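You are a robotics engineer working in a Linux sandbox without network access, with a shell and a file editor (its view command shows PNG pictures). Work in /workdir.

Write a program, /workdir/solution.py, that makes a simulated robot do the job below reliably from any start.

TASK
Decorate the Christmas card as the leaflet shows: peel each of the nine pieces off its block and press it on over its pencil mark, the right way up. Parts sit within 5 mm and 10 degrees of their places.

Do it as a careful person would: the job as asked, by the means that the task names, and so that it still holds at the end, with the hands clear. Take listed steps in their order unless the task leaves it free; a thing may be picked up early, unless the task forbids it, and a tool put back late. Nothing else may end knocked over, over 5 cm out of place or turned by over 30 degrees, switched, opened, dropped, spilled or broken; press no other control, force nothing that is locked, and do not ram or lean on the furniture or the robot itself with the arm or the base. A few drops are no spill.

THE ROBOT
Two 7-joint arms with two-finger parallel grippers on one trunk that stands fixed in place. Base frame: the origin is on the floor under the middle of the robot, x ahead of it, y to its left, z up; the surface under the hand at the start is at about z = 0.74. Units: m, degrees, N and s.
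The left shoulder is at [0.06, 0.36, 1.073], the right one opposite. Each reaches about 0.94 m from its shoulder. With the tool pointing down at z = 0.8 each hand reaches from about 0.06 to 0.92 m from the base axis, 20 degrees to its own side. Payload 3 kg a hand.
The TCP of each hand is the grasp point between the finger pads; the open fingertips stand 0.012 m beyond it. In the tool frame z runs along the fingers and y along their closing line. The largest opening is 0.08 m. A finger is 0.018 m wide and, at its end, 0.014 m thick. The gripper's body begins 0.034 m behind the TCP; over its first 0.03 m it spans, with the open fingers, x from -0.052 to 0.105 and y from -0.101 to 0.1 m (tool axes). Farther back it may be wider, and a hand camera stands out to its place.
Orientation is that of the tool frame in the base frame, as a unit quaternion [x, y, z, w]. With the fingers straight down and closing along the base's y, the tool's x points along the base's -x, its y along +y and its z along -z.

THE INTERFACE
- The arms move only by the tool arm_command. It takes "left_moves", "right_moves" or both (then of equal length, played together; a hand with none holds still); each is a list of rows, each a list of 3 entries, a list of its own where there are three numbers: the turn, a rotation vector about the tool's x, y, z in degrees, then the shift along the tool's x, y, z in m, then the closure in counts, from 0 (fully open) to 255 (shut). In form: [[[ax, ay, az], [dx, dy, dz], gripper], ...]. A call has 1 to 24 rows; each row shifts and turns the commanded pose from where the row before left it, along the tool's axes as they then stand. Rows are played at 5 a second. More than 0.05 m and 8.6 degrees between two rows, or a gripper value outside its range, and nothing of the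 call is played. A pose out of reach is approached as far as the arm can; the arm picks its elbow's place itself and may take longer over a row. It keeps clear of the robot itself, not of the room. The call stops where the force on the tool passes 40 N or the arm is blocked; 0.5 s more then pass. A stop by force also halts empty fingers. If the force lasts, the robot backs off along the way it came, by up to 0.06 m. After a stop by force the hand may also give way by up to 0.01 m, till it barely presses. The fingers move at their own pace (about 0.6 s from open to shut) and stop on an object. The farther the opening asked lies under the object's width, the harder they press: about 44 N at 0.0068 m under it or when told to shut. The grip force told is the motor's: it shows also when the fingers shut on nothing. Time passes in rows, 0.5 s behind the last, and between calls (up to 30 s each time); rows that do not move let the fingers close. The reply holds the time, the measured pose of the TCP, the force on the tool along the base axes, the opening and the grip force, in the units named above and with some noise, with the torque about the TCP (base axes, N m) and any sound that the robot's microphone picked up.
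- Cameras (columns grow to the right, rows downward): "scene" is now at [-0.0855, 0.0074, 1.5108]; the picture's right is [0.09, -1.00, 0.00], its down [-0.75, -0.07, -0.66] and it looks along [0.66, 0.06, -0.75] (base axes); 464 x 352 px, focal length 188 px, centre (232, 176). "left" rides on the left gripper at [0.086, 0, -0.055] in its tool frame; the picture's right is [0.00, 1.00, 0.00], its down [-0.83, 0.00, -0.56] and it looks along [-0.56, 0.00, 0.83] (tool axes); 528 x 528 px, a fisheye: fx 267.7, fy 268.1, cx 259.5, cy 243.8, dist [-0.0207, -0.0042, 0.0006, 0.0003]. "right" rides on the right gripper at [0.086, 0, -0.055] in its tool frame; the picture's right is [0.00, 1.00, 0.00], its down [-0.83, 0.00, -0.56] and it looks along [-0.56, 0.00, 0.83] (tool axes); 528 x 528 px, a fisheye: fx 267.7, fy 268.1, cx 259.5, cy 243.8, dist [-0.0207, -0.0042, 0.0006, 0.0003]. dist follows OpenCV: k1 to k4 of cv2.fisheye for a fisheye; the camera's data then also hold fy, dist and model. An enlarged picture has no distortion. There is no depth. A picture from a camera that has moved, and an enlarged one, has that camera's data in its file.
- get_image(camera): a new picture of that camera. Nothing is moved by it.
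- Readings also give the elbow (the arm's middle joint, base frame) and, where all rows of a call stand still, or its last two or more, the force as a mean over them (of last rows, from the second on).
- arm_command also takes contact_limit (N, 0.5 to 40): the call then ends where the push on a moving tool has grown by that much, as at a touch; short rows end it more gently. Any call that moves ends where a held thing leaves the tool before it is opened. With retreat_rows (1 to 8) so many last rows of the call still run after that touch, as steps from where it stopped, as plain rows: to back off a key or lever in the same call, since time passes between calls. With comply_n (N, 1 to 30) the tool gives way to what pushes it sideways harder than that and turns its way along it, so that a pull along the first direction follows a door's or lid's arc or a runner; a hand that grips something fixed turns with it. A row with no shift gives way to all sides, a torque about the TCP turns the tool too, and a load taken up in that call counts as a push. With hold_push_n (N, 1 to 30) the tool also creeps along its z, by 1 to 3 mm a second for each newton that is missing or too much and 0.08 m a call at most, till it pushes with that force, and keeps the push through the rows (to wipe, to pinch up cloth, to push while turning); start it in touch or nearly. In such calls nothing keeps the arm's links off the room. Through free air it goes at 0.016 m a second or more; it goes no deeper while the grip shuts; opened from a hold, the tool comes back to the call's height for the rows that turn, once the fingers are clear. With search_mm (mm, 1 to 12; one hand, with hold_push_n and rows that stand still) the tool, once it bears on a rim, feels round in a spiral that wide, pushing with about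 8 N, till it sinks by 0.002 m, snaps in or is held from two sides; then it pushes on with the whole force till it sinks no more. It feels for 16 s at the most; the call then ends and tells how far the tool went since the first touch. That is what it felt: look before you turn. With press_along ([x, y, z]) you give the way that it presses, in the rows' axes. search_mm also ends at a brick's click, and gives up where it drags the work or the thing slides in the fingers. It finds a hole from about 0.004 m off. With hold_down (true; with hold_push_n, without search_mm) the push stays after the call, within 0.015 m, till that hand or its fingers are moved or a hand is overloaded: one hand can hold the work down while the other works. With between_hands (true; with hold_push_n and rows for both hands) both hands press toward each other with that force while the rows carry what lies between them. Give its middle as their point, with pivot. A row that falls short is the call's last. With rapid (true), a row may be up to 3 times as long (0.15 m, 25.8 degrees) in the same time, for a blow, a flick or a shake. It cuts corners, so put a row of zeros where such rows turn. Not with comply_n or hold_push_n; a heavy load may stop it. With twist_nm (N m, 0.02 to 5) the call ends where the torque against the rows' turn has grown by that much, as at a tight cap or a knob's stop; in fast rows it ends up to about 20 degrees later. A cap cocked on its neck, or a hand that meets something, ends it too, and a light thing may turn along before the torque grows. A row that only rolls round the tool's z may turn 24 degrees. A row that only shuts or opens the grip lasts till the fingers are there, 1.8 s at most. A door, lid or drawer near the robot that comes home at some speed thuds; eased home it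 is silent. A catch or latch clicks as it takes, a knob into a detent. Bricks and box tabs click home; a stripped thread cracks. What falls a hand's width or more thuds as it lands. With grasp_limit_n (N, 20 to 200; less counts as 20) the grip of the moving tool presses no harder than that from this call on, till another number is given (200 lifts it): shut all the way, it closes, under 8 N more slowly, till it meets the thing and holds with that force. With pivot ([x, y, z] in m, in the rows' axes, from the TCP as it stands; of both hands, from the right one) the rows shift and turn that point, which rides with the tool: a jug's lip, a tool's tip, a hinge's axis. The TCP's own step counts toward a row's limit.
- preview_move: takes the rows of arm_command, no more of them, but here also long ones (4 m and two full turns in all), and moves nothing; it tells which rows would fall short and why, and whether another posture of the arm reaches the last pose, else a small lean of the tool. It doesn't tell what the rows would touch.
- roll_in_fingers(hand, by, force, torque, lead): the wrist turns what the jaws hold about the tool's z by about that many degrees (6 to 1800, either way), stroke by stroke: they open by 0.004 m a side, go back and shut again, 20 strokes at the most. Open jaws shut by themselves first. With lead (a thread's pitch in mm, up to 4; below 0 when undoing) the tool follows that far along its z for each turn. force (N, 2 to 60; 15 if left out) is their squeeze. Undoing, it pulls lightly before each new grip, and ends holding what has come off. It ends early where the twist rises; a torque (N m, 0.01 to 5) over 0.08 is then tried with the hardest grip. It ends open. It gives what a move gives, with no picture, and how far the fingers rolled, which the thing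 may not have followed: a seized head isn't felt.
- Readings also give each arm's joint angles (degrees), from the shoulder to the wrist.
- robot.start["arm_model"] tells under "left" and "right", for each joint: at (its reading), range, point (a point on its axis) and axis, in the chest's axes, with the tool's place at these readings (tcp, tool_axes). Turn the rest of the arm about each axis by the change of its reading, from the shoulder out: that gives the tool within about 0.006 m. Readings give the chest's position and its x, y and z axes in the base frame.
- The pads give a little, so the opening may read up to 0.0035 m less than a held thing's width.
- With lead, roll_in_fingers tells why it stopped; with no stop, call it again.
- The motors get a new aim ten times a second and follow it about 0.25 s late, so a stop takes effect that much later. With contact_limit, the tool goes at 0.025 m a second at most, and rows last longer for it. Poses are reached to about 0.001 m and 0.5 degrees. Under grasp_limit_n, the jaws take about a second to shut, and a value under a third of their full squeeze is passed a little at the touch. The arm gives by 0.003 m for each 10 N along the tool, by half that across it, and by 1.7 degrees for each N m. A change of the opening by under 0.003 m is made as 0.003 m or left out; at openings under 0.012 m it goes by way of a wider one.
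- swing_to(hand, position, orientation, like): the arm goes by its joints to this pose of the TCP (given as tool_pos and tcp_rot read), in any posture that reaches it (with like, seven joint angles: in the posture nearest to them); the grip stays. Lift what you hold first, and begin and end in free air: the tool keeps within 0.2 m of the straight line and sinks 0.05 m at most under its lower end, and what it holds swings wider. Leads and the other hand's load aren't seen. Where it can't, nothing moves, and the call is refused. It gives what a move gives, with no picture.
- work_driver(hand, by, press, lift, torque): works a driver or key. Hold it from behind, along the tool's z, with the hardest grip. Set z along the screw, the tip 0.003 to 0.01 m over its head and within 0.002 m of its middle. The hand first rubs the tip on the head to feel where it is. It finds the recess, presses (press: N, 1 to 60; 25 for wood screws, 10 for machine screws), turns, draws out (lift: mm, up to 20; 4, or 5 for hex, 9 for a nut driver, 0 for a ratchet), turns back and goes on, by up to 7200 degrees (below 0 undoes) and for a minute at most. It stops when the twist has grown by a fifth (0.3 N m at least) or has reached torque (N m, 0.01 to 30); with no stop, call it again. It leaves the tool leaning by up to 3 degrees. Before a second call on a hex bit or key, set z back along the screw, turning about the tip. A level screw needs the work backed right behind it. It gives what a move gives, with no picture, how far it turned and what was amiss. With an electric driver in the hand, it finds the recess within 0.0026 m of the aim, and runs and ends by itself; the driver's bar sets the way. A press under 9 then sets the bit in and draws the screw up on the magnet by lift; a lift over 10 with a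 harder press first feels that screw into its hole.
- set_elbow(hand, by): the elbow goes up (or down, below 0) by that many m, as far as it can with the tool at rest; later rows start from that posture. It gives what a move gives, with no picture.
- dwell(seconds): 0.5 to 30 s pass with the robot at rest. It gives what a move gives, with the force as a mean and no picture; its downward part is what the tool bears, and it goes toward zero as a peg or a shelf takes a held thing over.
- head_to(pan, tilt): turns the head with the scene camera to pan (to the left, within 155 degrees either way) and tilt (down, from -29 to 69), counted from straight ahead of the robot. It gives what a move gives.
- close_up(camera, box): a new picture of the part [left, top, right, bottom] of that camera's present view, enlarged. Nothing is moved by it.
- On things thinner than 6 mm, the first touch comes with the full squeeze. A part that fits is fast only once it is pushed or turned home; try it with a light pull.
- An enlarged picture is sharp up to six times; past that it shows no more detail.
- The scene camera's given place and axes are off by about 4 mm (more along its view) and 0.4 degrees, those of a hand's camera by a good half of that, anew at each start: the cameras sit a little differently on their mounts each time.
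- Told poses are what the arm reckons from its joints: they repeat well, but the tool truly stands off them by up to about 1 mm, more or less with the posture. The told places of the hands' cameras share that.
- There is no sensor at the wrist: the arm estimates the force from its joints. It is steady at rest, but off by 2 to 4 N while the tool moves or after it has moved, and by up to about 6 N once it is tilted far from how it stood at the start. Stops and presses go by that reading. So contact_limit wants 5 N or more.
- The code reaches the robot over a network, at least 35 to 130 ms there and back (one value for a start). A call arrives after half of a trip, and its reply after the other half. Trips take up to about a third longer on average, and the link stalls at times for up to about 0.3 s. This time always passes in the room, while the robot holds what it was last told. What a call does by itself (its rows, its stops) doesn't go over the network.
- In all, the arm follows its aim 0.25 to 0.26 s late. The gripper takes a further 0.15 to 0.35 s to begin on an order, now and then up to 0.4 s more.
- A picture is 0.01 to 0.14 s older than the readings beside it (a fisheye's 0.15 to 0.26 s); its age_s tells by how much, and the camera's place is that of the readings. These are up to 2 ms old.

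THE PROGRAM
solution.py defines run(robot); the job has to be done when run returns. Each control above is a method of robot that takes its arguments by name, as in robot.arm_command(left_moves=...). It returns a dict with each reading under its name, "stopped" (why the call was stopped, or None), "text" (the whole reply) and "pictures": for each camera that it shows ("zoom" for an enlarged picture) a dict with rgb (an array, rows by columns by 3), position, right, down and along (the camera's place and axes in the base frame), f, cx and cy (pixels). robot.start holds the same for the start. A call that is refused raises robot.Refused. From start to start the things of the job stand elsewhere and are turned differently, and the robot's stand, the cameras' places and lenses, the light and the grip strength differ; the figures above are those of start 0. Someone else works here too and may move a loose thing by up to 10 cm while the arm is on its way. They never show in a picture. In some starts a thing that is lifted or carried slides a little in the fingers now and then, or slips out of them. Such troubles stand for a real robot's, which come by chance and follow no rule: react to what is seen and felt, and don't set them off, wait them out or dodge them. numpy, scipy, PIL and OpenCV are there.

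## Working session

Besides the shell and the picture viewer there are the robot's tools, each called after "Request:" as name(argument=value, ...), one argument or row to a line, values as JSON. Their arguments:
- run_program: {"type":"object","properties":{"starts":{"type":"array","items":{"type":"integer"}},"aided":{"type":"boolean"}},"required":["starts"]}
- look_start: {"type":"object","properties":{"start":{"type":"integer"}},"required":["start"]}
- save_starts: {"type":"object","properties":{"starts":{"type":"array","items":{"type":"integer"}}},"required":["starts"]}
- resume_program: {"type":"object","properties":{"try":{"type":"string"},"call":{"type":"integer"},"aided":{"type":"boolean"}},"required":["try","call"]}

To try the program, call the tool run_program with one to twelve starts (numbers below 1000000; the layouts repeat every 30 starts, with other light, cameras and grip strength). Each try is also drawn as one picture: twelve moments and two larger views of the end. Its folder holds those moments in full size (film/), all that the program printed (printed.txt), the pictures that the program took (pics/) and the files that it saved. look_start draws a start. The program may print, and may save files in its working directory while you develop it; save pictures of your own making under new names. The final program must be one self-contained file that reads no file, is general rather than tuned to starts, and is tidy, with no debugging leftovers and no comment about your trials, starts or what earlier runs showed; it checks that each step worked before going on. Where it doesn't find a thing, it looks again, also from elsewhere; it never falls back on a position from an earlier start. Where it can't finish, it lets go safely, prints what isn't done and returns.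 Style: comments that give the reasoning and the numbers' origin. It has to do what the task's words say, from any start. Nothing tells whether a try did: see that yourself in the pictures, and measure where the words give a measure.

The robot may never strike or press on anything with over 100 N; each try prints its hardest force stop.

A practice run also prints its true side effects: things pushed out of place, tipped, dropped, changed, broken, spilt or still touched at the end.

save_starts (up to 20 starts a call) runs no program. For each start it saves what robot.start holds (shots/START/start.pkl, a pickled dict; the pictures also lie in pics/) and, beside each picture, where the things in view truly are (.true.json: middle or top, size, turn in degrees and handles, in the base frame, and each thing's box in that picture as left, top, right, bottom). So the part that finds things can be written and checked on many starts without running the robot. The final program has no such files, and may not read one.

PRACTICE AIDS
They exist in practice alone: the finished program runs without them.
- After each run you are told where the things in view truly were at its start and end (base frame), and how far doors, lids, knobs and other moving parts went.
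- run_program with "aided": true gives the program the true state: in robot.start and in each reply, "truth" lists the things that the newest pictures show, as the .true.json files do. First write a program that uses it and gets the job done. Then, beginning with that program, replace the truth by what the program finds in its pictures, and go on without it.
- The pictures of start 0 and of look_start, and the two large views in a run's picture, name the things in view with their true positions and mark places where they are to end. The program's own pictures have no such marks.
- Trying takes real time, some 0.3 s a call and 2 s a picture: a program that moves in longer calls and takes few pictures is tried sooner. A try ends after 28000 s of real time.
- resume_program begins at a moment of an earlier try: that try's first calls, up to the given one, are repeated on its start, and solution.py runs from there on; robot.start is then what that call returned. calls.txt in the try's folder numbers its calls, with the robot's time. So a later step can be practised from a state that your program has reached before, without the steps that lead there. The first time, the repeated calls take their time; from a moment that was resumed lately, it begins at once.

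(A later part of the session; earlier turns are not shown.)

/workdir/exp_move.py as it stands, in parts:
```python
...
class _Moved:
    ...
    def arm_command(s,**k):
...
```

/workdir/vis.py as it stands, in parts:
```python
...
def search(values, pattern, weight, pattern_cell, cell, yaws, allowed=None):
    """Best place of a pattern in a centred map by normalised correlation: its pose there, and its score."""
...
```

View /workdir/v/f1044.png

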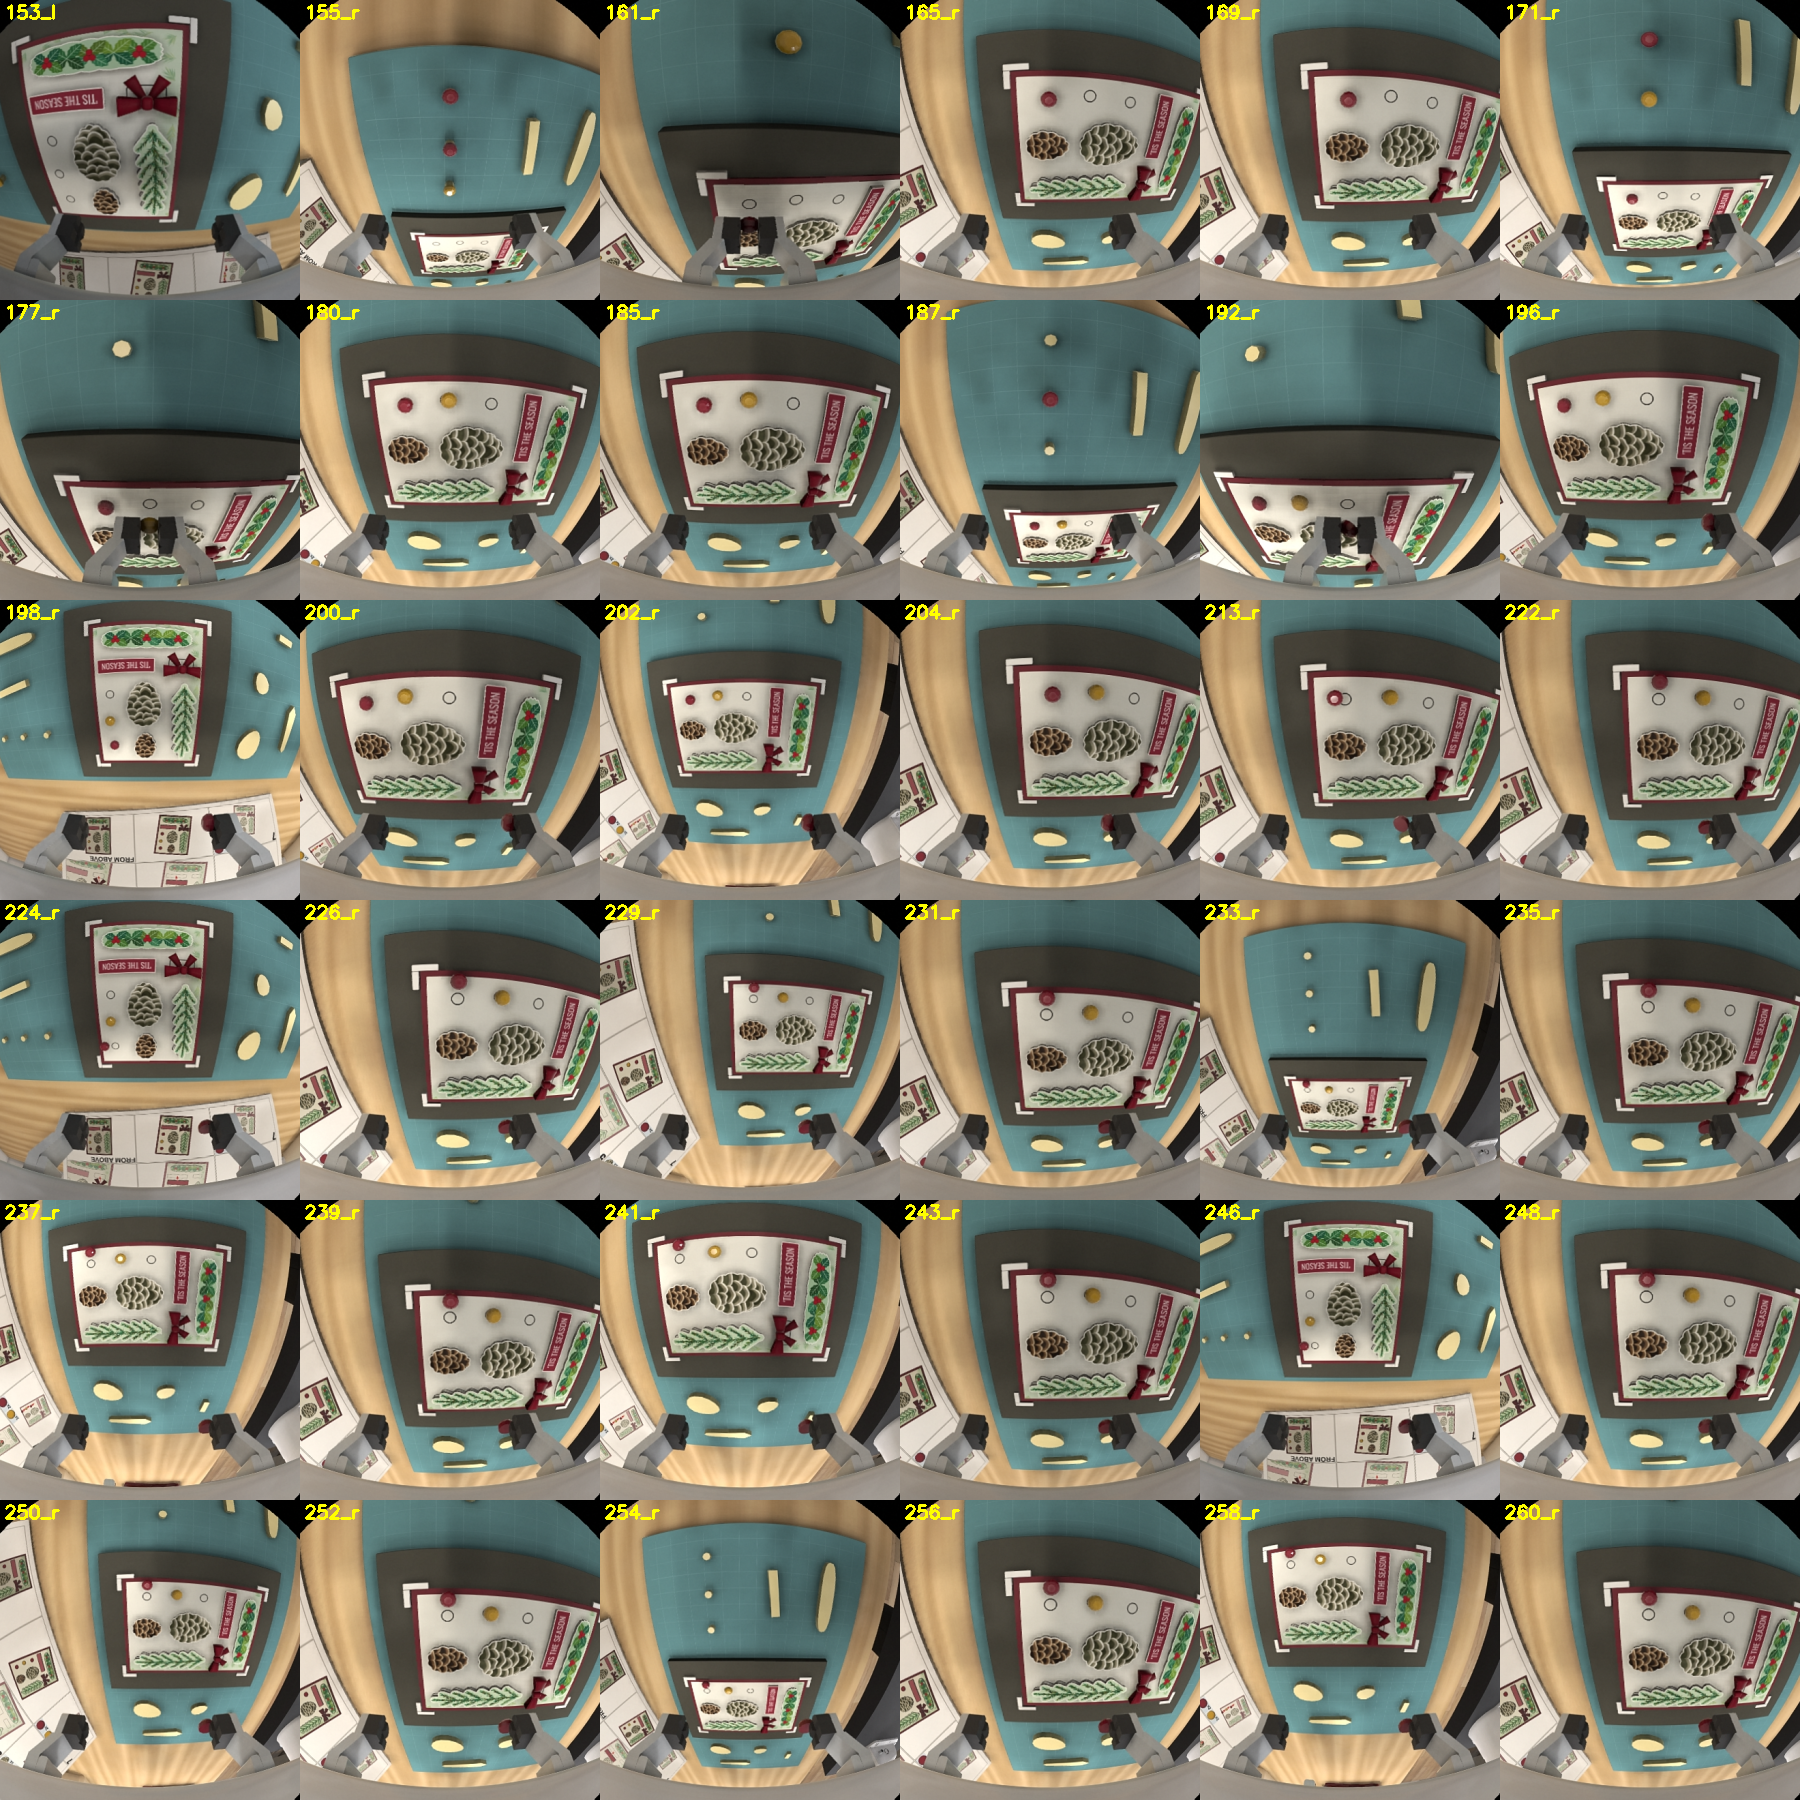

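```bash
cd /workdir && python - <<'E'
import cv2,numpy as np,glob
def crop(n,cx,cy,h=45,g=0.5):
    f=glob.glob(f'runs/048_start1044/pics/{n}_*.png')[0]
    im=cv2.imread(f)[cy-h:cy+h,cx-h:cx+h]; im=cv2.resize(im,(450,450),interpolation=cv2.INTER_CUBIC)
    im=(255*(im/255.)**g).astype(np.uint8)
    cv2.putText(im,n,(4,18),0,0.6,(0,255,255),2); return im
a=np.hstack([crop('161',262,340),crop('177',262,340),crop('192',262,340),crop('187',264,145,g=1)])
b=np.hstack([crop(n,360,335) for n in ('196','198','213','224')])
cv2.imwrite('v/z1044.png',np.vstack([a,b]))
E
cat exp_flip2.py; cat dev.py
```

```text
# ---------------- experiment: take a loose jewel off the plinth again and again at several heights
def _decorate(self):
    hand=self.hands[0]
    marks=read_marks(self.calibrate(hand),self.card)
    self.pieces=[Piece(kind,*mark) for kind,mark in zip(LEAFLET,marks)]
    rng=np.random.default_rng(int(abs(self.card[0]*1e7+self.card[1]*1e8)))
    for n,y,x in ((6,-0.23,0.057),(7,-0.14,0.0),(8,-0.185,-0.057)):
        piece=self.pieces[n]; piece.hand=hand; piece.place=np.array([0.045,y,BLOCK_TOP,0])
        if not self.locate(piece): return
        home=np.array([x,-0.08,BLOCK_TOP,0])
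        for k in range(13):
            if not self.locate(piece): _p('OUTCOME lost'); break
            h=0 if k==0 else 0.6; off=np.zeros(2); mode='ABC'[(k+n)%3] if k else 'A'
            piece.tried.append(np.zeros(4))
            t=compose(self.card,piece.place+[*off,h*MM,90])
            self.travel(hand,at_height(t,self.card[2]+CLEAR),25*MM)
            self.play(Path(hand).to(at_height(t,hand.pose[2]-4*MM)).to(t,5*MM),contact_limit=8)
            z=hand.pose[2]-self.card[2]-piece.place[2]
            if mode=='B': self.play(Path(hand).hold(opening=14.5*MM))
            if mode=='C':
                self.play(Path(hand).hold(opening=15.5*MM)); self.play(Path(hand).hold(opening=12*MM)); _p('pre',hand.opening)
            self.play(Path(hand).hold(opening=0),grasp_limit_n=GRIP); w=hand.opening
            g=compose(self.card,home+[0,0,0,90])
            self.play(Path(hand).height(hand.pose[2]+4*MM,2*MM).height(g[2]+18*MM,8*MM).to(g+[0,0.035,0.018,0],CARRY_STEP).to(g+[0,0,0.018,0],CARRY_STEP).hold())
            hand.picture(); tr=min([t for t in _S['truth'] if 'jewel' in t['name']],key=lambda t:distance(t['centre'],hand.pose))
            _p('OUTCOME',k,'h',mode,'z',round(z*1e3,1),'w',round(w*1e3,1),round(hand.opening*1e3,1),'tilt',tr['tilt'],'up',round((tr['centre'][2]-hand.pose[2]-hand.tip+TIP)*1e3,1))
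            if hand.holding: self.play(Path(hand).to(g+[0,0,max(z,0),0],4.5*MM).hold(opening=hand.opening+RELEASE))
            piece.place=home
            if tr['tilt']>60: return
Job.decorate=_decorate


# ---------------- development logging
import pickle as _pk, time as _tm
_LOG=[]; _F=open('log.txt','w'); _S={'t':0,'last':None,'truth':None}
def _p(*a):
    print(f"{_S['t']:6.1f}",*a,file=_F,flush=True)
def _f(p,card=None):
    if p is None: return 'None'
    p=np.array(p,float)
    if card is not None: p=relative(card,p)
    return '('+' '.join(f'{v:.1f}' for v in p*[1e3,1e3,1e3,1][:len(p)])+')'
class _Robot:
    def __init__(s,r): s._r=r
    def __getattr__(s,n):
        a=getattr(s._r,n)
        if n=='arm_command':
            def f(**k):
                r=a(**k); _S['t']=r['clock']; _S['last']=r; return r
            return f
        if n=='get_image':
            def f(**k):
                r=a(**k); p=dict(r['pictures'][k['camera']]); p['rgb']=cv2.imencode('.png',p['rgb'])[1]
                _S['truth']=r.get('truth')
                _LOG.append(dict(hand=k['camera'],pic=p,truth=r.get('truth'),t=_S['t'],last={k:v for k,v in (_S['last'] or {}).items() if k not in('pictures','truth')}))
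                return r
            return f
        return a
def _wrap(cls,name,after,before=None):
    g=getattr(cls,name)
    def f(s,*a,**k):
        if before: before(s,*a,**k)
        t0=_tm.process_time()
        try: r=g(s,*a,**k)
        except Missed: _p('!! MISSED',name,a[0].kind.name,_f(a[0].place)); raise
        _S['dt']=_tm.process_time()-t0
        if after: after(s,r,*a,**k)
        return r
    setattr(cls,name,f)
def _play(s,r,path,**k):
    h=path.hand; L=_S['last']; _S['job']=s
    _p('   play',h.name[0],len(path.rows),_f(h.pose,s.card),'err',_f(h.pose-path.pose),'F',L[h.name+'_force'],'w',round(h.opening*1e3,1),L[h.name+'_finger_force'],k or '',('STOP '+L['stopped'][:90]) if L['stopped'] else '','elb',round((L['right_elbow'][1]-s.card[1]),2),[l[:120] for l in L['text'].split('\n') if not l.startswith(('clock','left','right','chest','head','stopped','truth'))] or '')
_wrap(Job,'play',_play)
def _find(s,r,picture,around,reach,swing,avoid=()):
    c=_S['job'].card; tr=''
    ts=[t for t in (_S['truth'] or []) if t['name'].endswith(s.kind.name)]
    if ts:
        t=min(ts,key=lambda t:distance(t['centre'],r[0])); tp=np.array([*t['centre'][:2],t['foot_top_z'][0],t['yaw']+90])
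        tr='TRUE '+_f(tp,c)+f" tilt {t['tilt']}"
    _p('  find',s.kind.name,f'#{len(_LOG)-1}',round(reach*1e3),swing,'->',_f(r[0],c),round(r[1],2),f"{_S['dt']:.2f}s",tr)
_wrap(Piece,'find',_find)
_wrap(Job,'follow_card',lambda s,r,p:_p('  follow',f'#{len(_LOG)-1}',r,_f(s.card)))
_wrap(Job,'find_card',lambda s,r,h:_p('find_card',h.name,_f(s.card)))
_wrap(Job,'calibrate',lambda s,r,h:_p('CALIB',h.name,_f(s.card),'tip',round(h.tip*1e3,1),'mount',(h.mount[:3]*1e3).round(1),np.degrees(h.mount[3:]).round(2),h.white.round(2)))
_go=Job.grip_options
def _opts(s,p):
    o=list(_go(s,p)); r=min(o,key=lambda w:w[0])
    _p(' grip',_f(r[1]),'at',_f(compose(p.place,r[1])),'open',round(r[3]*1e3,1),'width',round(r[4]*1e3,1),'price',round(r[0],1),'slope',np.degrees(np.arctan(p.slope)).round())
    return o
Job.grip_options=_opts
for _n in ('pick','carry','set_down'): _wrap(Job,_n,None)
_wrap(Job,'true_grip',lambda s,r,p,g,pic:_p(' true_grip',_f(r-g)))
_wrap(Job,'sight',lambda s,r,p:r is None and _p('!! NOT SIGHTED',p.kind.name))
_wrap(Job,'put_on',lambda s,r,p:_p('RESULT',p.kind.name,p.done(),_f(p.place,p.mark) if p.place is not None else None),lambda s,p:_p('== ',p.kind.name,_f(p.place),_f(p.mark)))
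_wrap(Job,'inspect',None,lambda s:_p('== inspect'))
_run=run
def run(robot):
    try: _run(_Robot(robot))
    finally:
        _p('END'); _pk.dump(_LOG,open('log.pkl','wb'))
```

View /workdir/v/z1044.png

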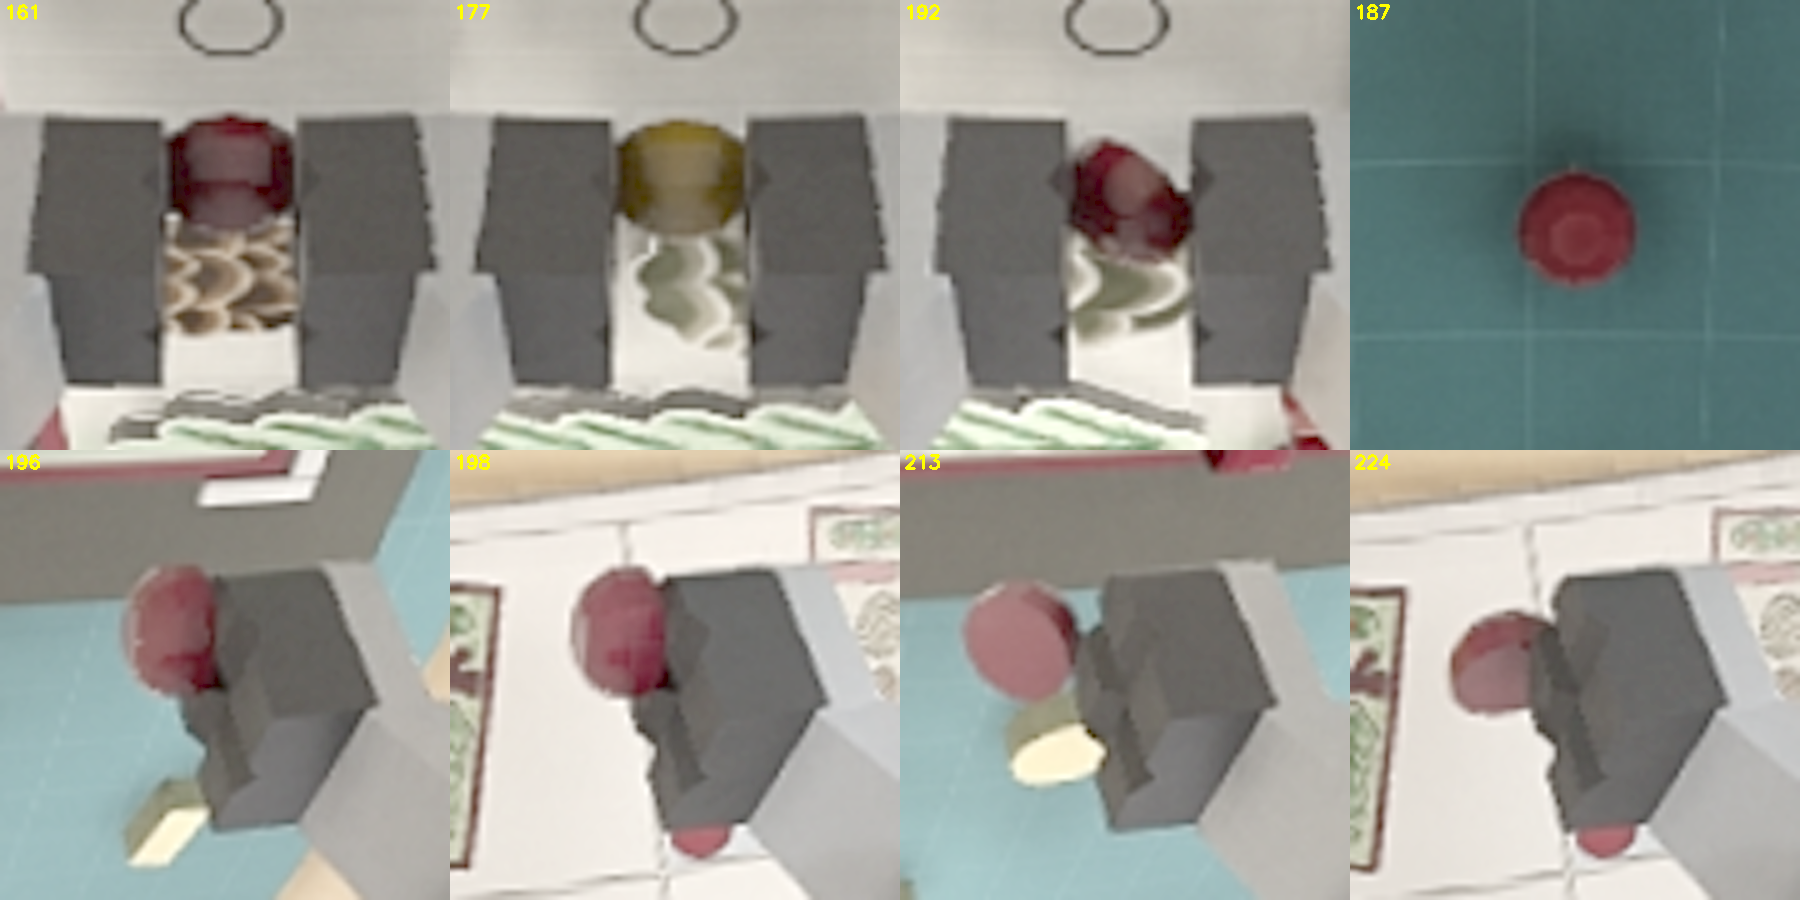

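```bash
cd /workdir && cat > probe.py <<'E'
import numpy as np
def show(robot,tag):
    r=robot.get_image(camera='right')
    p=np.array(r['right_tool_pos'])
    js=[t for t in r['truth'] if 'jewel' in t['name']]
    t=min(js,key=lambda t:np.linalg.norm(np.array(t['centre'])-p))
    print(tag,'tcp',p.round(4),'w',r['right_grip_width'],r['right_finger_force'],'F',r['right_force'],'rel',((np.array(t['centre'])-p)*1e3).round(1),{k:v for k,v in t.items() if k not in('box','name')})
def run(robot):
    print({k:v for k,v in robot.start.items() if k.startswith('right')})
    show(robot,'at')
E
cp probe.py solution.py
```

```text
(no output)
```

Request:
resume_program(
  try="048_start1044",
  call=161,
  aided=true,
)

```text
start 1044: the program crashed; ended at 218 s after 1 calls; force stops 0; side effects: none; picture: runs/049_start1044/film.png
truly, at the start (base frame, m): fir twig middle [0.49, 0.275, 0.761], turned -90.0 degrees; holly garland middle [0.365, -0.125, 0.761], turned -90.0 degrees; large pine cone middle [0.52, 0.205, 0.761], turned -110.0 degrees; small pine cone middle [0.43, 0.205, 0.761], turned -65.0 degrees; greeting strip middle [0.43, -0.125, 0.761], turned -84.0 degrees; wired ribbon bow middle [0.36, 0.24, 0.764], turned -100.0 degrees; red jewel middle [0.505, -0.125, 0.762], turned -90.0 degrees; gold jewel middle [0.505, -0.08, 0.762], turned -90.0 degrees; red jewel middle [0.505, -0.17, 0.762], turned -90.0 degrees; leaflet middle [0.749, 0.111, 0.873], turned -84.0 degrees; card blank middle [0.46, 0.06, 0.76], turned -90.0 degrees; teal project board middle [0.45, 0.06, 0.751], turned -90.0 degrees
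truly, at the end (base frame, m): fir twig middle [0.491, 0.103, 0.763], turned -88.0 degrees; holly garland middle [0.392, 0.06, 0.763], turned -90.0 degrees; large pine cone middle [0.469, 0.056, 0.763], turned -90.0 degrees; small pine cone middle [0.522, 0.057, 0.763], turned -91.0 degrees; greeting strip middle [0.423, 0.037, 0.763], turned -91.0 degrees; wired ribbon bow middle [0.422, 0.098, 0.766], turned -90.0 degrees; red jewel middle [0.504, -0.124, 0.762], turned -90.0 degrees; gold jewel middle [0.488, 0.016, 0.764], turned -91.0 degrees; red jewel middle [0.521, 0.019, 0.764], turned -90.0 degrees; card blank middle [0.46, 0.061, 0.76], turned -90.0 degrees; teal project board middle [0.45, 0.061, 0.751], turned -90.0 degrees; leaflet middle [0.749, 0.111, 0.873], turned -84.0 degrees; folded red t-shirt middle [0.445, 0.755, 0.771], turned -89.0 degrees; folded red t-shirt middle [0.455, 0.759, 0.75], turned -91.0 degrees
{'right_tool_pos': [0.5023, -0.125, 0.7716], 'right_tcp_rot': [0.709, -0.705, -0.002, 0.003], 'right_force': [1.4, 1.1, -0.2], 'right_ft_torque': [0.12, 0.21, 0.0], 'right_grip_width': 0.0252, 'right_finger_force': 0.1, 'right_joint angles': [8.7, 28.2, 16.1, 134.3, -22.0, 20.3, -46.6], 'right_elbow': [0.2729, -0.3041, 1.314], "right joints allow a turn about the tool's z of": [220.0, -190.0]}
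Traceback (most recent call last):
  File "solution.py", line 10, in run
    show(robot,'at')
    ~~~~^^^^^^^^^^^^
  File "solution.py", line 4, in show
    p=np.array(r['right_tool_pos'])
               ~^^^^^^^^^^^^^^^^^^
KeyError: 'right_tool_pos'
```

Request:
resume_program(
  try="048_start1044",
  call=162,
  aided=true,
)

```text
start 1044: the program crashed; ended at 220 s after 1 calls; force stops 0; side effects: xc jewel is still touched; picture: runs/050_start1044/film.png
truly, at the start (base frame, m): fir twig middle [0.49, 0.275, 0.761], turned -90.0 degrees; holly garland middle [0.365, -0.125, 0.761], turned -90.0 degrees; large pine cone middle [0.52, 0.205, 0.761], turned -110.0 degrees; small pine cone middle [0.43, 0.205, 0.761], turned -65.0 degrees; greeting strip middle [0.43, -0.125, 0.761], turned -84.0 degrees; wired ribbon bow middle [0.36, 0.24, 0.764], turned -100.0 degrees; red jewel middle [0.505, -0.125, 0.762], turned -90.0 degrees; gold jewel middle [0.505, -0.08, 0.762], turned -90.0 degrees; red jewel middle [0.505, -0.17, 0.762], turned -90.0 degrees; leaflet middle [0.749, 0.111, 0.873], turned -84.0 degrees; card blank middle [0.46, 0.06, 0.76], turned -90.0 degrees; teal project board middle [0.45, 0.06, 0.751], turned -90.0 degrees
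truly, at the end (base frame, m): fir twig middle [0.491, 0.103, 0.763], turned -88.0 degrees; holly garland middle [0.392, 0.06, 0.763], turned -90.0 degrees; large pine cone middle [0.469, 0.056, 0.763], turned -90.0 degrees; small pine cone middle [0.522, 0.057, 0.763], turned -91.0 degrees; greeting strip middle [0.423, 0.037, 0.763], turned -91.0 degrees; wired ribbon bow middle [0.422, 0.098, 0.766], turned -90.0 degrees; red jewel middle [0.503, -0.125, 0.765], turned -90.0 degrees; gold jewel middle [0.488, 0.016, 0.764], turned -91.0 degrees; red jewel middle [0.521, 0.019, 0.764], turned -90.0 degrees; card blank middle [0.46, 0.061, 0.76], turned -90.0 degrees; teal project board middle [0.45, 0.061, 0.751], turned -90.0 degrees; leaflet middle [0.749, 0.111, 0.873], turned -84.0 degrees; folded red t-shirt middle [0.445, 0.755, 0.771], turned -89.0 degrees; folded red t-shirt middle [0.455, 0.759, 0.75], turned -91.0 degrees
{'right_tool_pos': [0.5025, -0.1255, 0.7719], 'right_tcp_rot': [0.709, -0.705, 0.001, -0.002], 'right_force': [1.9, -1.0, -0.4], 'right_ft_torque': [0.31, 0.26, -0.01], 'right_grip_width': 0.0105, 'right_finger_force': 16.2, 'right_joint angles': [9.0, 28.0, 15.7, 134.6, -22.5, 19.4, -46.2], 'right_elbow': [0.2719, -0.3041, 1.315], "right joints allow a turn about the tool's z of": [220.0, -190.0]}
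Traceback (most recent call last):
  File "solution.py", line 10, in run
    show(robot,'at')
    ~~~~^^^^^^^^^^^^
  File "solution.py", line 4, in show
    p=np.array(r['right_tool_pos'])
               ~^^^^^^^^^^^^^^^^^^
KeyError: 'right_tool_pos'
```

Request:
resume_program(
  try="048_start1044",
  call=163,
  aided=true,
)

```text
start 1044: the program crashed; ended at 222 s after 1 calls; force stops 0; side effects: xc jewel is still touched; picture: runs/051_start1044/film.png
truly, at the start (base frame, m): fir twig middle [0.49, 0.275, 0.761], turned -90.0 degrees; holly garland middle [0.365, -0.125, 0.761], turned -90.0 degrees; large pine cone middle [0.52, 0.205, 0.761], turned -110.0 degrees; small pine cone middle [0.43, 0.205, 0.761], turned -65.0 degrees; greeting strip middle [0.43, -0.125, 0.761], turned -84.0 degrees; wired ribbon bow middle [0.36, 0.24, 0.764], turned -100.0 degrees; red jewel middle [0.505, -0.125, 0.762], turned -90.0 degrees; gold jewel middle [0.505, -0.08, 0.762], turned -90.0 degrees; red jewel middle [0.505, -0.17, 0.762], turned -90.0 degrees; leaflet middle [0.749, 0.111, 0.873], turned -84.0 degrees; card blank middle [0.46, 0.06, 0.76], turned -90.0 degrees; teal project board middle [0.45, 0.06, 0.751], turned -90.0 degrees
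truly, at the end (base frame, m): fir twig middle [0.491, 0.103, 0.763], turned -88.0 degrees; holly garland middle [0.392, 0.06, 0.763], turned -90.0 degrees; large pine cone middle [0.469, 0.056, 0.763], turned -90.0 degrees; small pine cone middle [0.522, 0.057, 0.763], turned -91.0 degrees; greeting strip middle [0.423, 0.037, 0.763], turned -91.0 degrees; wired ribbon bow middle [0.422, 0.098, 0.766], turned -90.0 degrees; red jewel middle [0.456, 0.019, 0.783], turned -83.0 degrees; gold jewel middle [0.488, 0.016, 0.764], turned -91.0 degrees; red jewel middle [0.521, 0.019, 0.764], turned -90.0 degrees; card blank middle [0.46, 0.061, 0.76], turned -90.0 degrees; teal project board middle [0.45, 0.061, 0.751], turned -90.0 degrees; leaflet middle [0.749, 0.111, 0.873], turned -84.0 degrees; folded red t-shirt middle [0.445, 0.755, 0.771], turned -89.0 degrees; folded red t-shirt middle [0.455, 0.759, 0.75], turned -91.0 degrees
{'right_tool_pos': [0.4549, 0.0185, 0.7899], 'right_tcp_rot': [0.709, -0.705, -0.002, -0.001], 'right_force': [1.0, 0.0, 0.0], 'right_ft_torque': [0.26, 0.11, 0.17], 'right_grip_width': 0.0102, 'right_finger_force': 17.6, 'right_joint angles': [22.7, 30.4, 19.1, 126.1, -21.4, 26.4, -31.7], 'right_elbow': [0.2589, -0.2471, 1.306], "right joints allow a turn about the tool's z of": [200.0, -200.0]}
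Traceback (most recent call last):
  File "solution.py", line 10, in run
    show(robot,'at')
    ~~~~^^^^^^^^^^^^
  File "solution.py", line 4, in show
    p=np.array(r['right_tool_pos'])
               ~^^^^^^^^^^^^^^^^^^
KeyError: 'right_tool_pos'
```

```bash
cd /workdir && cat > probe.py <<'E'
import numpy as np
L={}
def show(robot,tag):
    r=robot.get_image(camera='right'); s=L['r']
    p=np.array(s['right_tool_pos'])
    js=[t for t in r['truth'] if 'jewel' in t['name']]
    t=min(js,key=lambda t:np.linalg.norm(np.array(t['centre'])-p))
    print(tag,'tcp',p.round(4),'w',s['right_grip_width'],s['right_finger_force'],'F',s['right_force'],'rel',((np.array(t['centre'])-p)*1e3).round(1),'tilt',t['tilt'],t['foot_top_z'],t['size'] if 'size' in t else '')
def go(robot,rows,**k):
    L['r']=robot.arm_command(right_moves=rows,**k)
def run(robot):
    L['r']=robot.start
    show(robot,'at')
    robot.close_up(camera='right',box=[217,300,307,390])
    go(robot,[[[0,0,0],[0,0,0],208]])
    show(robot,'open a little')
    robot.close_up(camera='right',box=[217,300,307,390])
    go(robot,[[[0,0,0],[0,0,0],170]])
    show(robot,'open')
    robot.close_up(camera='right',box=[217,300,307,390])
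E
cp probe.py solution.py; grep -h OUTCOME runs/046*/log.txt | head -5; grep -B9 "OUTCOME 3" runs/046*/log.txt | head -24 | cut -c1-220
```

```text
  26.5 OUTCOME 0 h A z -0.5 w 11.2 10.9 tilt 1 up 3.2
  38.6 OUTCOME 1 h B z 0.4 w 10.6 10.6 tilt 10 up 3.2
  51.6 OUTCOME 2 h C z 0.4 w 10.4 10.4 tilt 1 up 2.5
  61.8 OUTCOME 3 h A z 0.2 w 10.9 10.4 tilt 22 up 4.4
  73.8 OUTCOME 4 h B z 1.2 w 10.4 10.4 tilt 1 up 1.8
runs/046_start21/log.txt-  51.6    play r 8 (57.4 -80.4 16.1 89.7) err (0.4 -0.4 0.1 -0.3) F [-0.2, 1.1, 0.0] w 10.4 21.5   elb -0.32 
runs/046_start21/log.txt-  51.6 OUTCOME 2 h C z 0.4 w 10.4 10.4 tilt 1 up 2.5
runs/046_start21/log.txt-  53.7    play r 5 (56.3 -79.8 -1.0 89.9) err (-0.7 0.2 0.6 -0.1) F [0.3, -0.2, -1.1] w 14.6 0.1   elb -0.32 
runs/046_start21/log.txt-  55.0    play r 4 (56.6 -19.6 62.2 90.0) err (-0.5 0.4 -0.8 0.2) F [0.6, 0.8, -0.7] w 80.1 0.0 {'grasp_limit_n': 200}  elb -0.3 
runs/046_start21/log.txt-  55.0   find red jewel #10 10 15 -> (57.7 -80.2 -2.0 0.0) 0.98 0.01s TRUE (56.6 -80.4 -4.5 2.9) tilt 0
runs/046_start21/log.txt-  56.8    play r 3 (58.4 -80.0 16.8 90.2) err (0.7 0.2 0.8 0.2) F [0.2, 0.2, -1.1] w 24.6 0.0 {'grasp_limit_n': 200}  elb -0.32 
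runs/046_start21/log.txt-  58.2    play r 4 (57.7 -80.5 -1.8 90.2) err (-0.0 -0.3 -0.4 0.2) F [-0.4, 0.8, -0.4] w 24.6 0.0 {'contact_limit': 8}  elb -0.32 
runs/046_start21/log.txt-  59.4    play r 1 (57.7 -80.8 -1.7 89.8) err (0.0 -0.3 0.1 -0.4) F [0.5, 0.7, -0.4] w 10.9 15.8 {'grasp_limit_n': 20}  elb -0.32 
runs/046_start21/log.txt-  61.8    play r 9 (56.8 -80.1 16.2 90.3) err (-0.2 -0.1 0.2 0.3) F [0.8, -0.2, 0.0] w 10.4 21.4   elb -0.32 
runs/046_start21/log.txt:  61.8 OUTCOME 3 h A z 0.2 w 10.9 10.4 tilt 22 up 4.4
--
runs/046_start21/log.txt- 200.2 OUTCOME 2 h A z -0.2 w 10.9 10.6 tilt 2 up 3.2
runs/046_start21/log.txt- 202.4    play r 6 (0.8 -80.1 -2.1 90.3) err (0.8 -0.1 -0.1 0.3) F [2.3, -0.9, 2.8] w 14.6 0.1   elb -0.32 
runs/046_start21/log.txt- 203.8    play r 4 (-0.3 -19.4 62.5 89.8) err (-0.4 0.6 -0.5 -0.1) F [-0.1, -0.5, -1.4] w 80.1 0.0 {'grasp_limit_n': 200}  elb -0.3 
runs/046_start21/log.txt- 203.8   find gold jewel #37 10 15 -> (1.9 -79.9 -2.0 0.0) 0.97 0.01s TRUE (0.6 -79.3 -4.5 22.9) tilt 0
runs/046_start21/log.txt- 205.0    play r 3 (2.4 -80.2 15.6 89.9) err (0.4 -0.3 -0.4 -0.1) F [0.4, -0.6, -0.3] w 25.5 0.1 {'grasp_limit_n': 200}  elb -0.32 
runs/046_start21/log.txt- 206.4    play r 4 (1.5 -79.9 -1.5 89.9) err (-0.5 0.0 -0.1 -0.1) F [0.2, 0.4, 0.7] w 25.5 0.1 {'contact_limit': 8}  elb -0.31 
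runs/046_start21/log.txt- 207.7    play r 1 (1.6 -79.9 -1.4 89.9) err (0.1 0.0 0.1 0.0) F [0.0, 0.1, -0.4] w 14.6 0.2   elb -0.32 
runs/046_start21/log.txt- 209.1    play r 1 (1.8 -80.1 -1.3 89.9) err (0.2 -0.2 0.1 0.0) F [0.4, 0.2, -0.9] w 10.4 21.8 {'grasp_limit_n': 20}  elb -0.32 
runs/046_start21/log.txt- 211.4    play r 9 (-0.6 -79.4 15.9 90.0) err (-0.6 0.6 -0.1 -0.0) F [-0.2, -0.7, -1.1] w 10.4 21.7   elb -0.32 
runs/046_start21/log.txt: 211.4 OUTCOME 3 h B z 0.5 w 10.4 10.4 tilt 0 up 1.7
--
runs/046_start21/log.txt- 353.4    play r 4 (-56.7 -20.0 63.0 90.2) err (0.2 0.0 0.0 0.3) F [0.4, 0.3, -0.5] w 80.1 0.0 {'grasp_limit_n': 200}  elb -0.3 
runs/046_start21/log.txt- 353.4   find red jewel #64 10 15 -> (-55.1 -80.4 -2.0 0.0) 0.99 0.01s TRUE (-56.4 -80.2 -4.5 4.9) tilt 0
```

Request:
resume_program(
  try="048_start1044",
  call=162,
  aided=true,
)

```text
start 1044: the program ran to its end; ended at 222 s after 8 calls; force stops 0; side effects: xc jewel is still touched; picture: runs/052_start1044/film.png
truly, at the start (base frame, m): fir twig middle [0.49, 0.275, 0.761], turned -90.0 degrees; holly garland middle [0.365, -0.125, 0.761], turned -90.0 degrees; large pine cone middle [0.52, 0.205, 0.761], turned -110.0 degrees; small pine cone middle [0.43, 0.205, 0.761], turned -65.0 degrees; greeting strip middle [0.43, -0.125, 0.761], turned -84.0 degrees; wired ribbon bow middle [0.36, 0.24, 0.764], turned -100.0 degrees; red jewel middle [0.505, -0.125, 0.762], turned -90.0 degrees; gold jewel middle [0.505, -0.08, 0.762], turned -90.0 degrees; red jewel middle [0.505, -0.17, 0.762], turned -90.0 degrees; leaflet middle [0.749, 0.111, 0.873], turned -84.0 degrees; card blank middle [0.46, 0.06, 0.76], turned -90.0 degrees; teal project board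 middle [0.45, 0.06, 0.751], turned -90.0 degrees
truly, at the end (base frame, m): fir twig middle [0.491, 0.103, 0.763], turned -88.0 degrees; holly garland middle [0.392, 0.06, 0.763], turned -90.0 degrees; large pine cone middle [0.469, 0.056, 0.763], turned -90.0 degrees; small pine cone middle [0.522, 0.057, 0.763], turned -91.0 degrees; greeting strip middle [0.423, 0.037, 0.763], turned -91.0 degrees; wired ribbon bow middle [0.422, 0.098, 0.766], turned -90.0 degrees; red jewel middle [0.493, -0.123, 0.76], turned -80.0 degrees; gold jewel middle [0.488, 0.016, 0.764], turned -91.0 degrees; red jewel middle [0.521, 0.019, 0.764], turned -90.0 degrees; card blank middle [0.46, 0.061, 0.76], turned -90.0 degrees; teal project board middle [0.45, 0.061, 0.751], turned -90.0 degrees; leaflet middle [0.749, 0.111, 0.873], turned -84.0 degrees; folded red t-shirt middle [0.445, 0.755, 0.771], turned -89.0 degrees; folded red t-shirt middle [0.455, 0.759, 0.75], turned -91.0 degrees
at tcp [ 0.5025 -0.1255  0.7719] w 0.0105 16.2 F [1.9, -1.0, -0.4] rel [ 0.5  0.5 -6.9] tilt 30 [0.759, 0.771] [0.012, 0.012, 0.006]
open a little tcp [ 0.5024 -0.1255  0.7719] w 0.0145 0.1 F [0.6, 0.1, -0.1] rel [-0.4  4.5 -6.9] tilt 35 [0.758, 0.771] [0.012, 0.012, 0.006]
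open tcp [ 0.5024 -0.1254  0.7719] w 0.0265 0.1 F [0.6, 0.1, 0.0] rel [ -8.4   2.4 -11.9] tilt 75 [0.752, 0.768] [0.012, 0.012, 0.006]
```

```bash
cd /workdir && ls runs/052_start1044/pics; python - <<'E'
import cv2,numpy as np,glob
fs=sorted(glob.glob('runs/052_start1044/pics/*zoom*.png'))
ims=[(255*(cv2.resize(cv2.imread(f),(600,600))/255.)**0.5).astype(np.uint8) for f in fs]
cv2.imwrite('v/z052.png',np.hstack(ims))
E
python - <<'E'
import re,glob,numpy as np
R=[]
for f in sorted(glob.glob('/workdir/runs/04[56]*/log.txt')):
    tr=None; pre=None; prev=None
    for l in open(f):
        m=re.search(r'TRUE \(([-\d. ]+)\)',l)
        if m: tr=np.array(m[1].split(),float)
        m=re.search(r'play r \d+ \(([-\d. ]+)\)',l)
        if m and 'contact_limit' in l: pre=np.array(m[1].split(),float)
        m=re.search(r'OUTCOME (\d+) h (\S+) z (\S+) w (\S+) (\S+) tilt (\d+) up (\S+)',l)
        if m: R.append((int(m[1]),pre[0]-tr[0],pre[1]-tr[1],float(m[3]),float(m[4]),float(m[5]),int(m[6]),float(m[7]),tr[3]))
R=np.array(R); np.set_printoptions(suppress=True,linewidth=200,precision=2)
L=R[R[:,0]>0]
print(len(L))
for lo,hi in((0,.3),(.3,.6),(.6,1),(1,1.5),(1.5,5)):
    s=L[(abs(L[:,1])>=lo)&(abs(L[:,1])<hi)]; print('off',lo,hi,len(s),(s[:,6]>=8).mean().round(2),s[:,6].mean().round(1))
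for lo,hi in((-2,-.2),(-.2,.2),(.2,.6),(.6,1),(1,3)):
    s=L[(L[:,3]>=lo)&(L[:,3]<hi)]; print('z',lo,hi,len(s),(s[:,6]>=8).mean().round(2),s[:,6].mean().round(1),'up',s[:,7].mean().round(1))
print(L[L[:,6]>=8])
print(R[R[:,0]==0])
E
```

```text
193_right.json
193_right.png
194_zoom.json
194_zoom.png
196_right.json
196_right.png
197_zoom.json
197_zoom.png
199_right.json
199_right.png
200_zoom.json
200_zoom.png
201
off 0 0.3 35 0.14 3.3
off 0.3 0.6 26 0.08 2.3
off 0.6 1 41 0.15 4.5
off 1 1.5 39 0.23 7.0
off 1.5 5 60 0.17 5.0
z -2 -0.2 0 nan nan up nan
z -0.2 0.2 41 0.12 2.9 up 1.5
z 0.2 0.6 43 0.12 5.4 up 2.6
z 0.6 1 54 0.22 5.5 up 2.7
z 1 3 59 0.15 4.6 up -0.7
[[ 6.   2.7 -2.6  0.  10.9 10.6 21.   4.6  0.9]
 [ 7.   0.8 -1.2  1.6 10.9 10.9 11.   4.7  4.8]
 [ 1.  -0.4 -0.8  0.  10.9 10.9 13.   4.  -0.2]
 [ 4.   1.8 -2.7  2.5 10.9 10.5  9.   0.9  1.8]
 [ 7.   1.1 -1.   0.  10.9 10.9 22.   4.9  8.8]
 [ 3.  -1.6  0.1  1.3 10.9 10.9 27.   6.3 -0.2]
 [ 6.  -2.  -0.1  0.7 10.9 10.9 27.   6.1  6.8]
 [ 3.   1.2  0.4 -0.1 10.6 10.6 23.   5.2 -0.5]
 [ 4.   2.3  1.7  3.  10.6 10.6 17.   4.2  3.5]
 [ 2.   1.7  1.8  0.4 10.2 10.2 33.   5.5 -1.7]
 [ 3.   1.8  1.3  1.3  5.4  5.4 90.   4.7  1.3]
 [ 1.   2.1 -0.9  0.4 10.6 10.6 10.   3.2  1.9]
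 [ 3.   1.1 -0.1  0.2 10.9 10.4 22.   4.4  2.9]
 [ 2.   0.8 -0.8  0.7 10.6 10.6 24.   5.   0.9]
 [ 5.   0.8  0.5  0.3  5.3  5.3 91.   5.3  7.9]
 [10.  -0.8 -1.1  1.1 10.9 10.9 11.   2.6  5.8]
 [ 8.  -0.4 -1.4  0.8 10.9 10.9 11.   3.7  3.8]
 [ 6.   0.1 -1.2 -0.1 10.9 10.9 11.   3.8  1.8]
 [11.   0.3 -0.5  1.  10.9 10.9 13.   3.   3.8]
 [12.   1.1 -1.1  0.5 10.9 10.9 18.   4.4  5.8]
 [ 4.   0.3 -0.4  1.1 10.6 10.6 20.   4.9  4.2]
 [ 5.   1.3 -0.5  0.7 10.9 10.9 14.   5.9  8.2]
 [ 2.   1.1 -0.8  0.8 10.9 10.6  8.   3.4  1.2]
 [ 4.   1.5  1.1  0.9 10.9 10.9 19.   7.8  3.2]
 [ 5.   1.1 -0.9  1.  10.2 10.2 36.   6.4  6.2]
 [ 3.   1.2  0.   0.9  5.1  5.4 90.   4.3  1.2]
 [ 1.  -1.   2.5  0.6 10.7 10.7 14.   4.1  0.1]
 [ 6.  -0.6  1.7  0.9 10.5 10.5  8.   4.3  5.1]
 [ 5.  -1.5  1.1  0.7 10.9 10.5  9.   3.9  2.1]
 [ 3.  -0.1  2.5  0.6 10.7 10.7 11.   2.6 -0.9]
 [ 6.  -0.1  2.1  1.  10.7 10.7 12.   3.5  0.1]
 [ 7.  -0.8  2.   0.9 10.7 10.7  9.   3.9  2.1]]
[[ 0.   1.2 -0.2 -0.  11.2 10.9  1.   2.3 -0.1]
 [ 0.   0.4 -0.6 -0.2 10.9 10.6  0.   3.5 -0.1]
 [ 0.   2.2 -1.3 -0.5 10.9 10.9  1.   3.2 -0.1]
 [ 0.  -0.7  0.5  0.  10.5 10.5  0.   2.  -0.2]
 [ 0.   0.6  0.   0.5 10.5 10.5  0.   2.7 -0.2]
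 [ 0.  -0.2 -0.2 -0.3 10.9 10.9  0.   2.6 -0.2]
 [ 0.   1.2  0.6  0.5 10.6 10.6  0.   2.2 -0.5]
 [ 0.   1.6  1.2 -0.6 10.9 10.9  0.   2.7 -0.7]
 [ 0.   1.5  0.8 -0.5 11.2 10.9  1.   3.2 -0.1]
 [ 0.   2.4  0.3 -0.2 11.2 10.6  3.   2.8 -0.1]
 [ 0.   1.1 -0.3 -0.6 11.5 10.6  0.   3.  -0.1]
 [ 0.   0.1 -1.  -0.5 10.9 10.9  0.   3.6 -0.2]
 [ 0.  -0.3 -0.7 -0.6 10.9 10.9  0.   3.5 -0.2]
 [ 0.   0.1 -1.7 -0.4 10.9 10.9  1.   2.7 -0.2]
 [ 0.   1.2  0.5  0.7 10.6 10.6  0.   1.6  0.2]
 [ 0.   0.6  0.1 -0.4 10.9 10.9  0.   2.5  0.2]
 [ 0.   2.1  0.3  0.4 10.6 10.6  0.   2.9  0.2]
 [ 0.   0.   1.8  0.2 10.9 10.7  0.   3.1  0.1]
 [ 0.  -1.4  1.4  0.1 10.9 10.7  1.   2.4  0.1]
 [ 0.   0.4  3.5  0.  10.9 10.7  0.   3.2  0.1]]<stdin>:18: RuntimeWarning: Mean of empty slice.
numpy/_core/_methods.py:144: RuntimeWarning: invalid value encountered in scalar divide
  ret = ret.dtype.type(ret / rcount)
```

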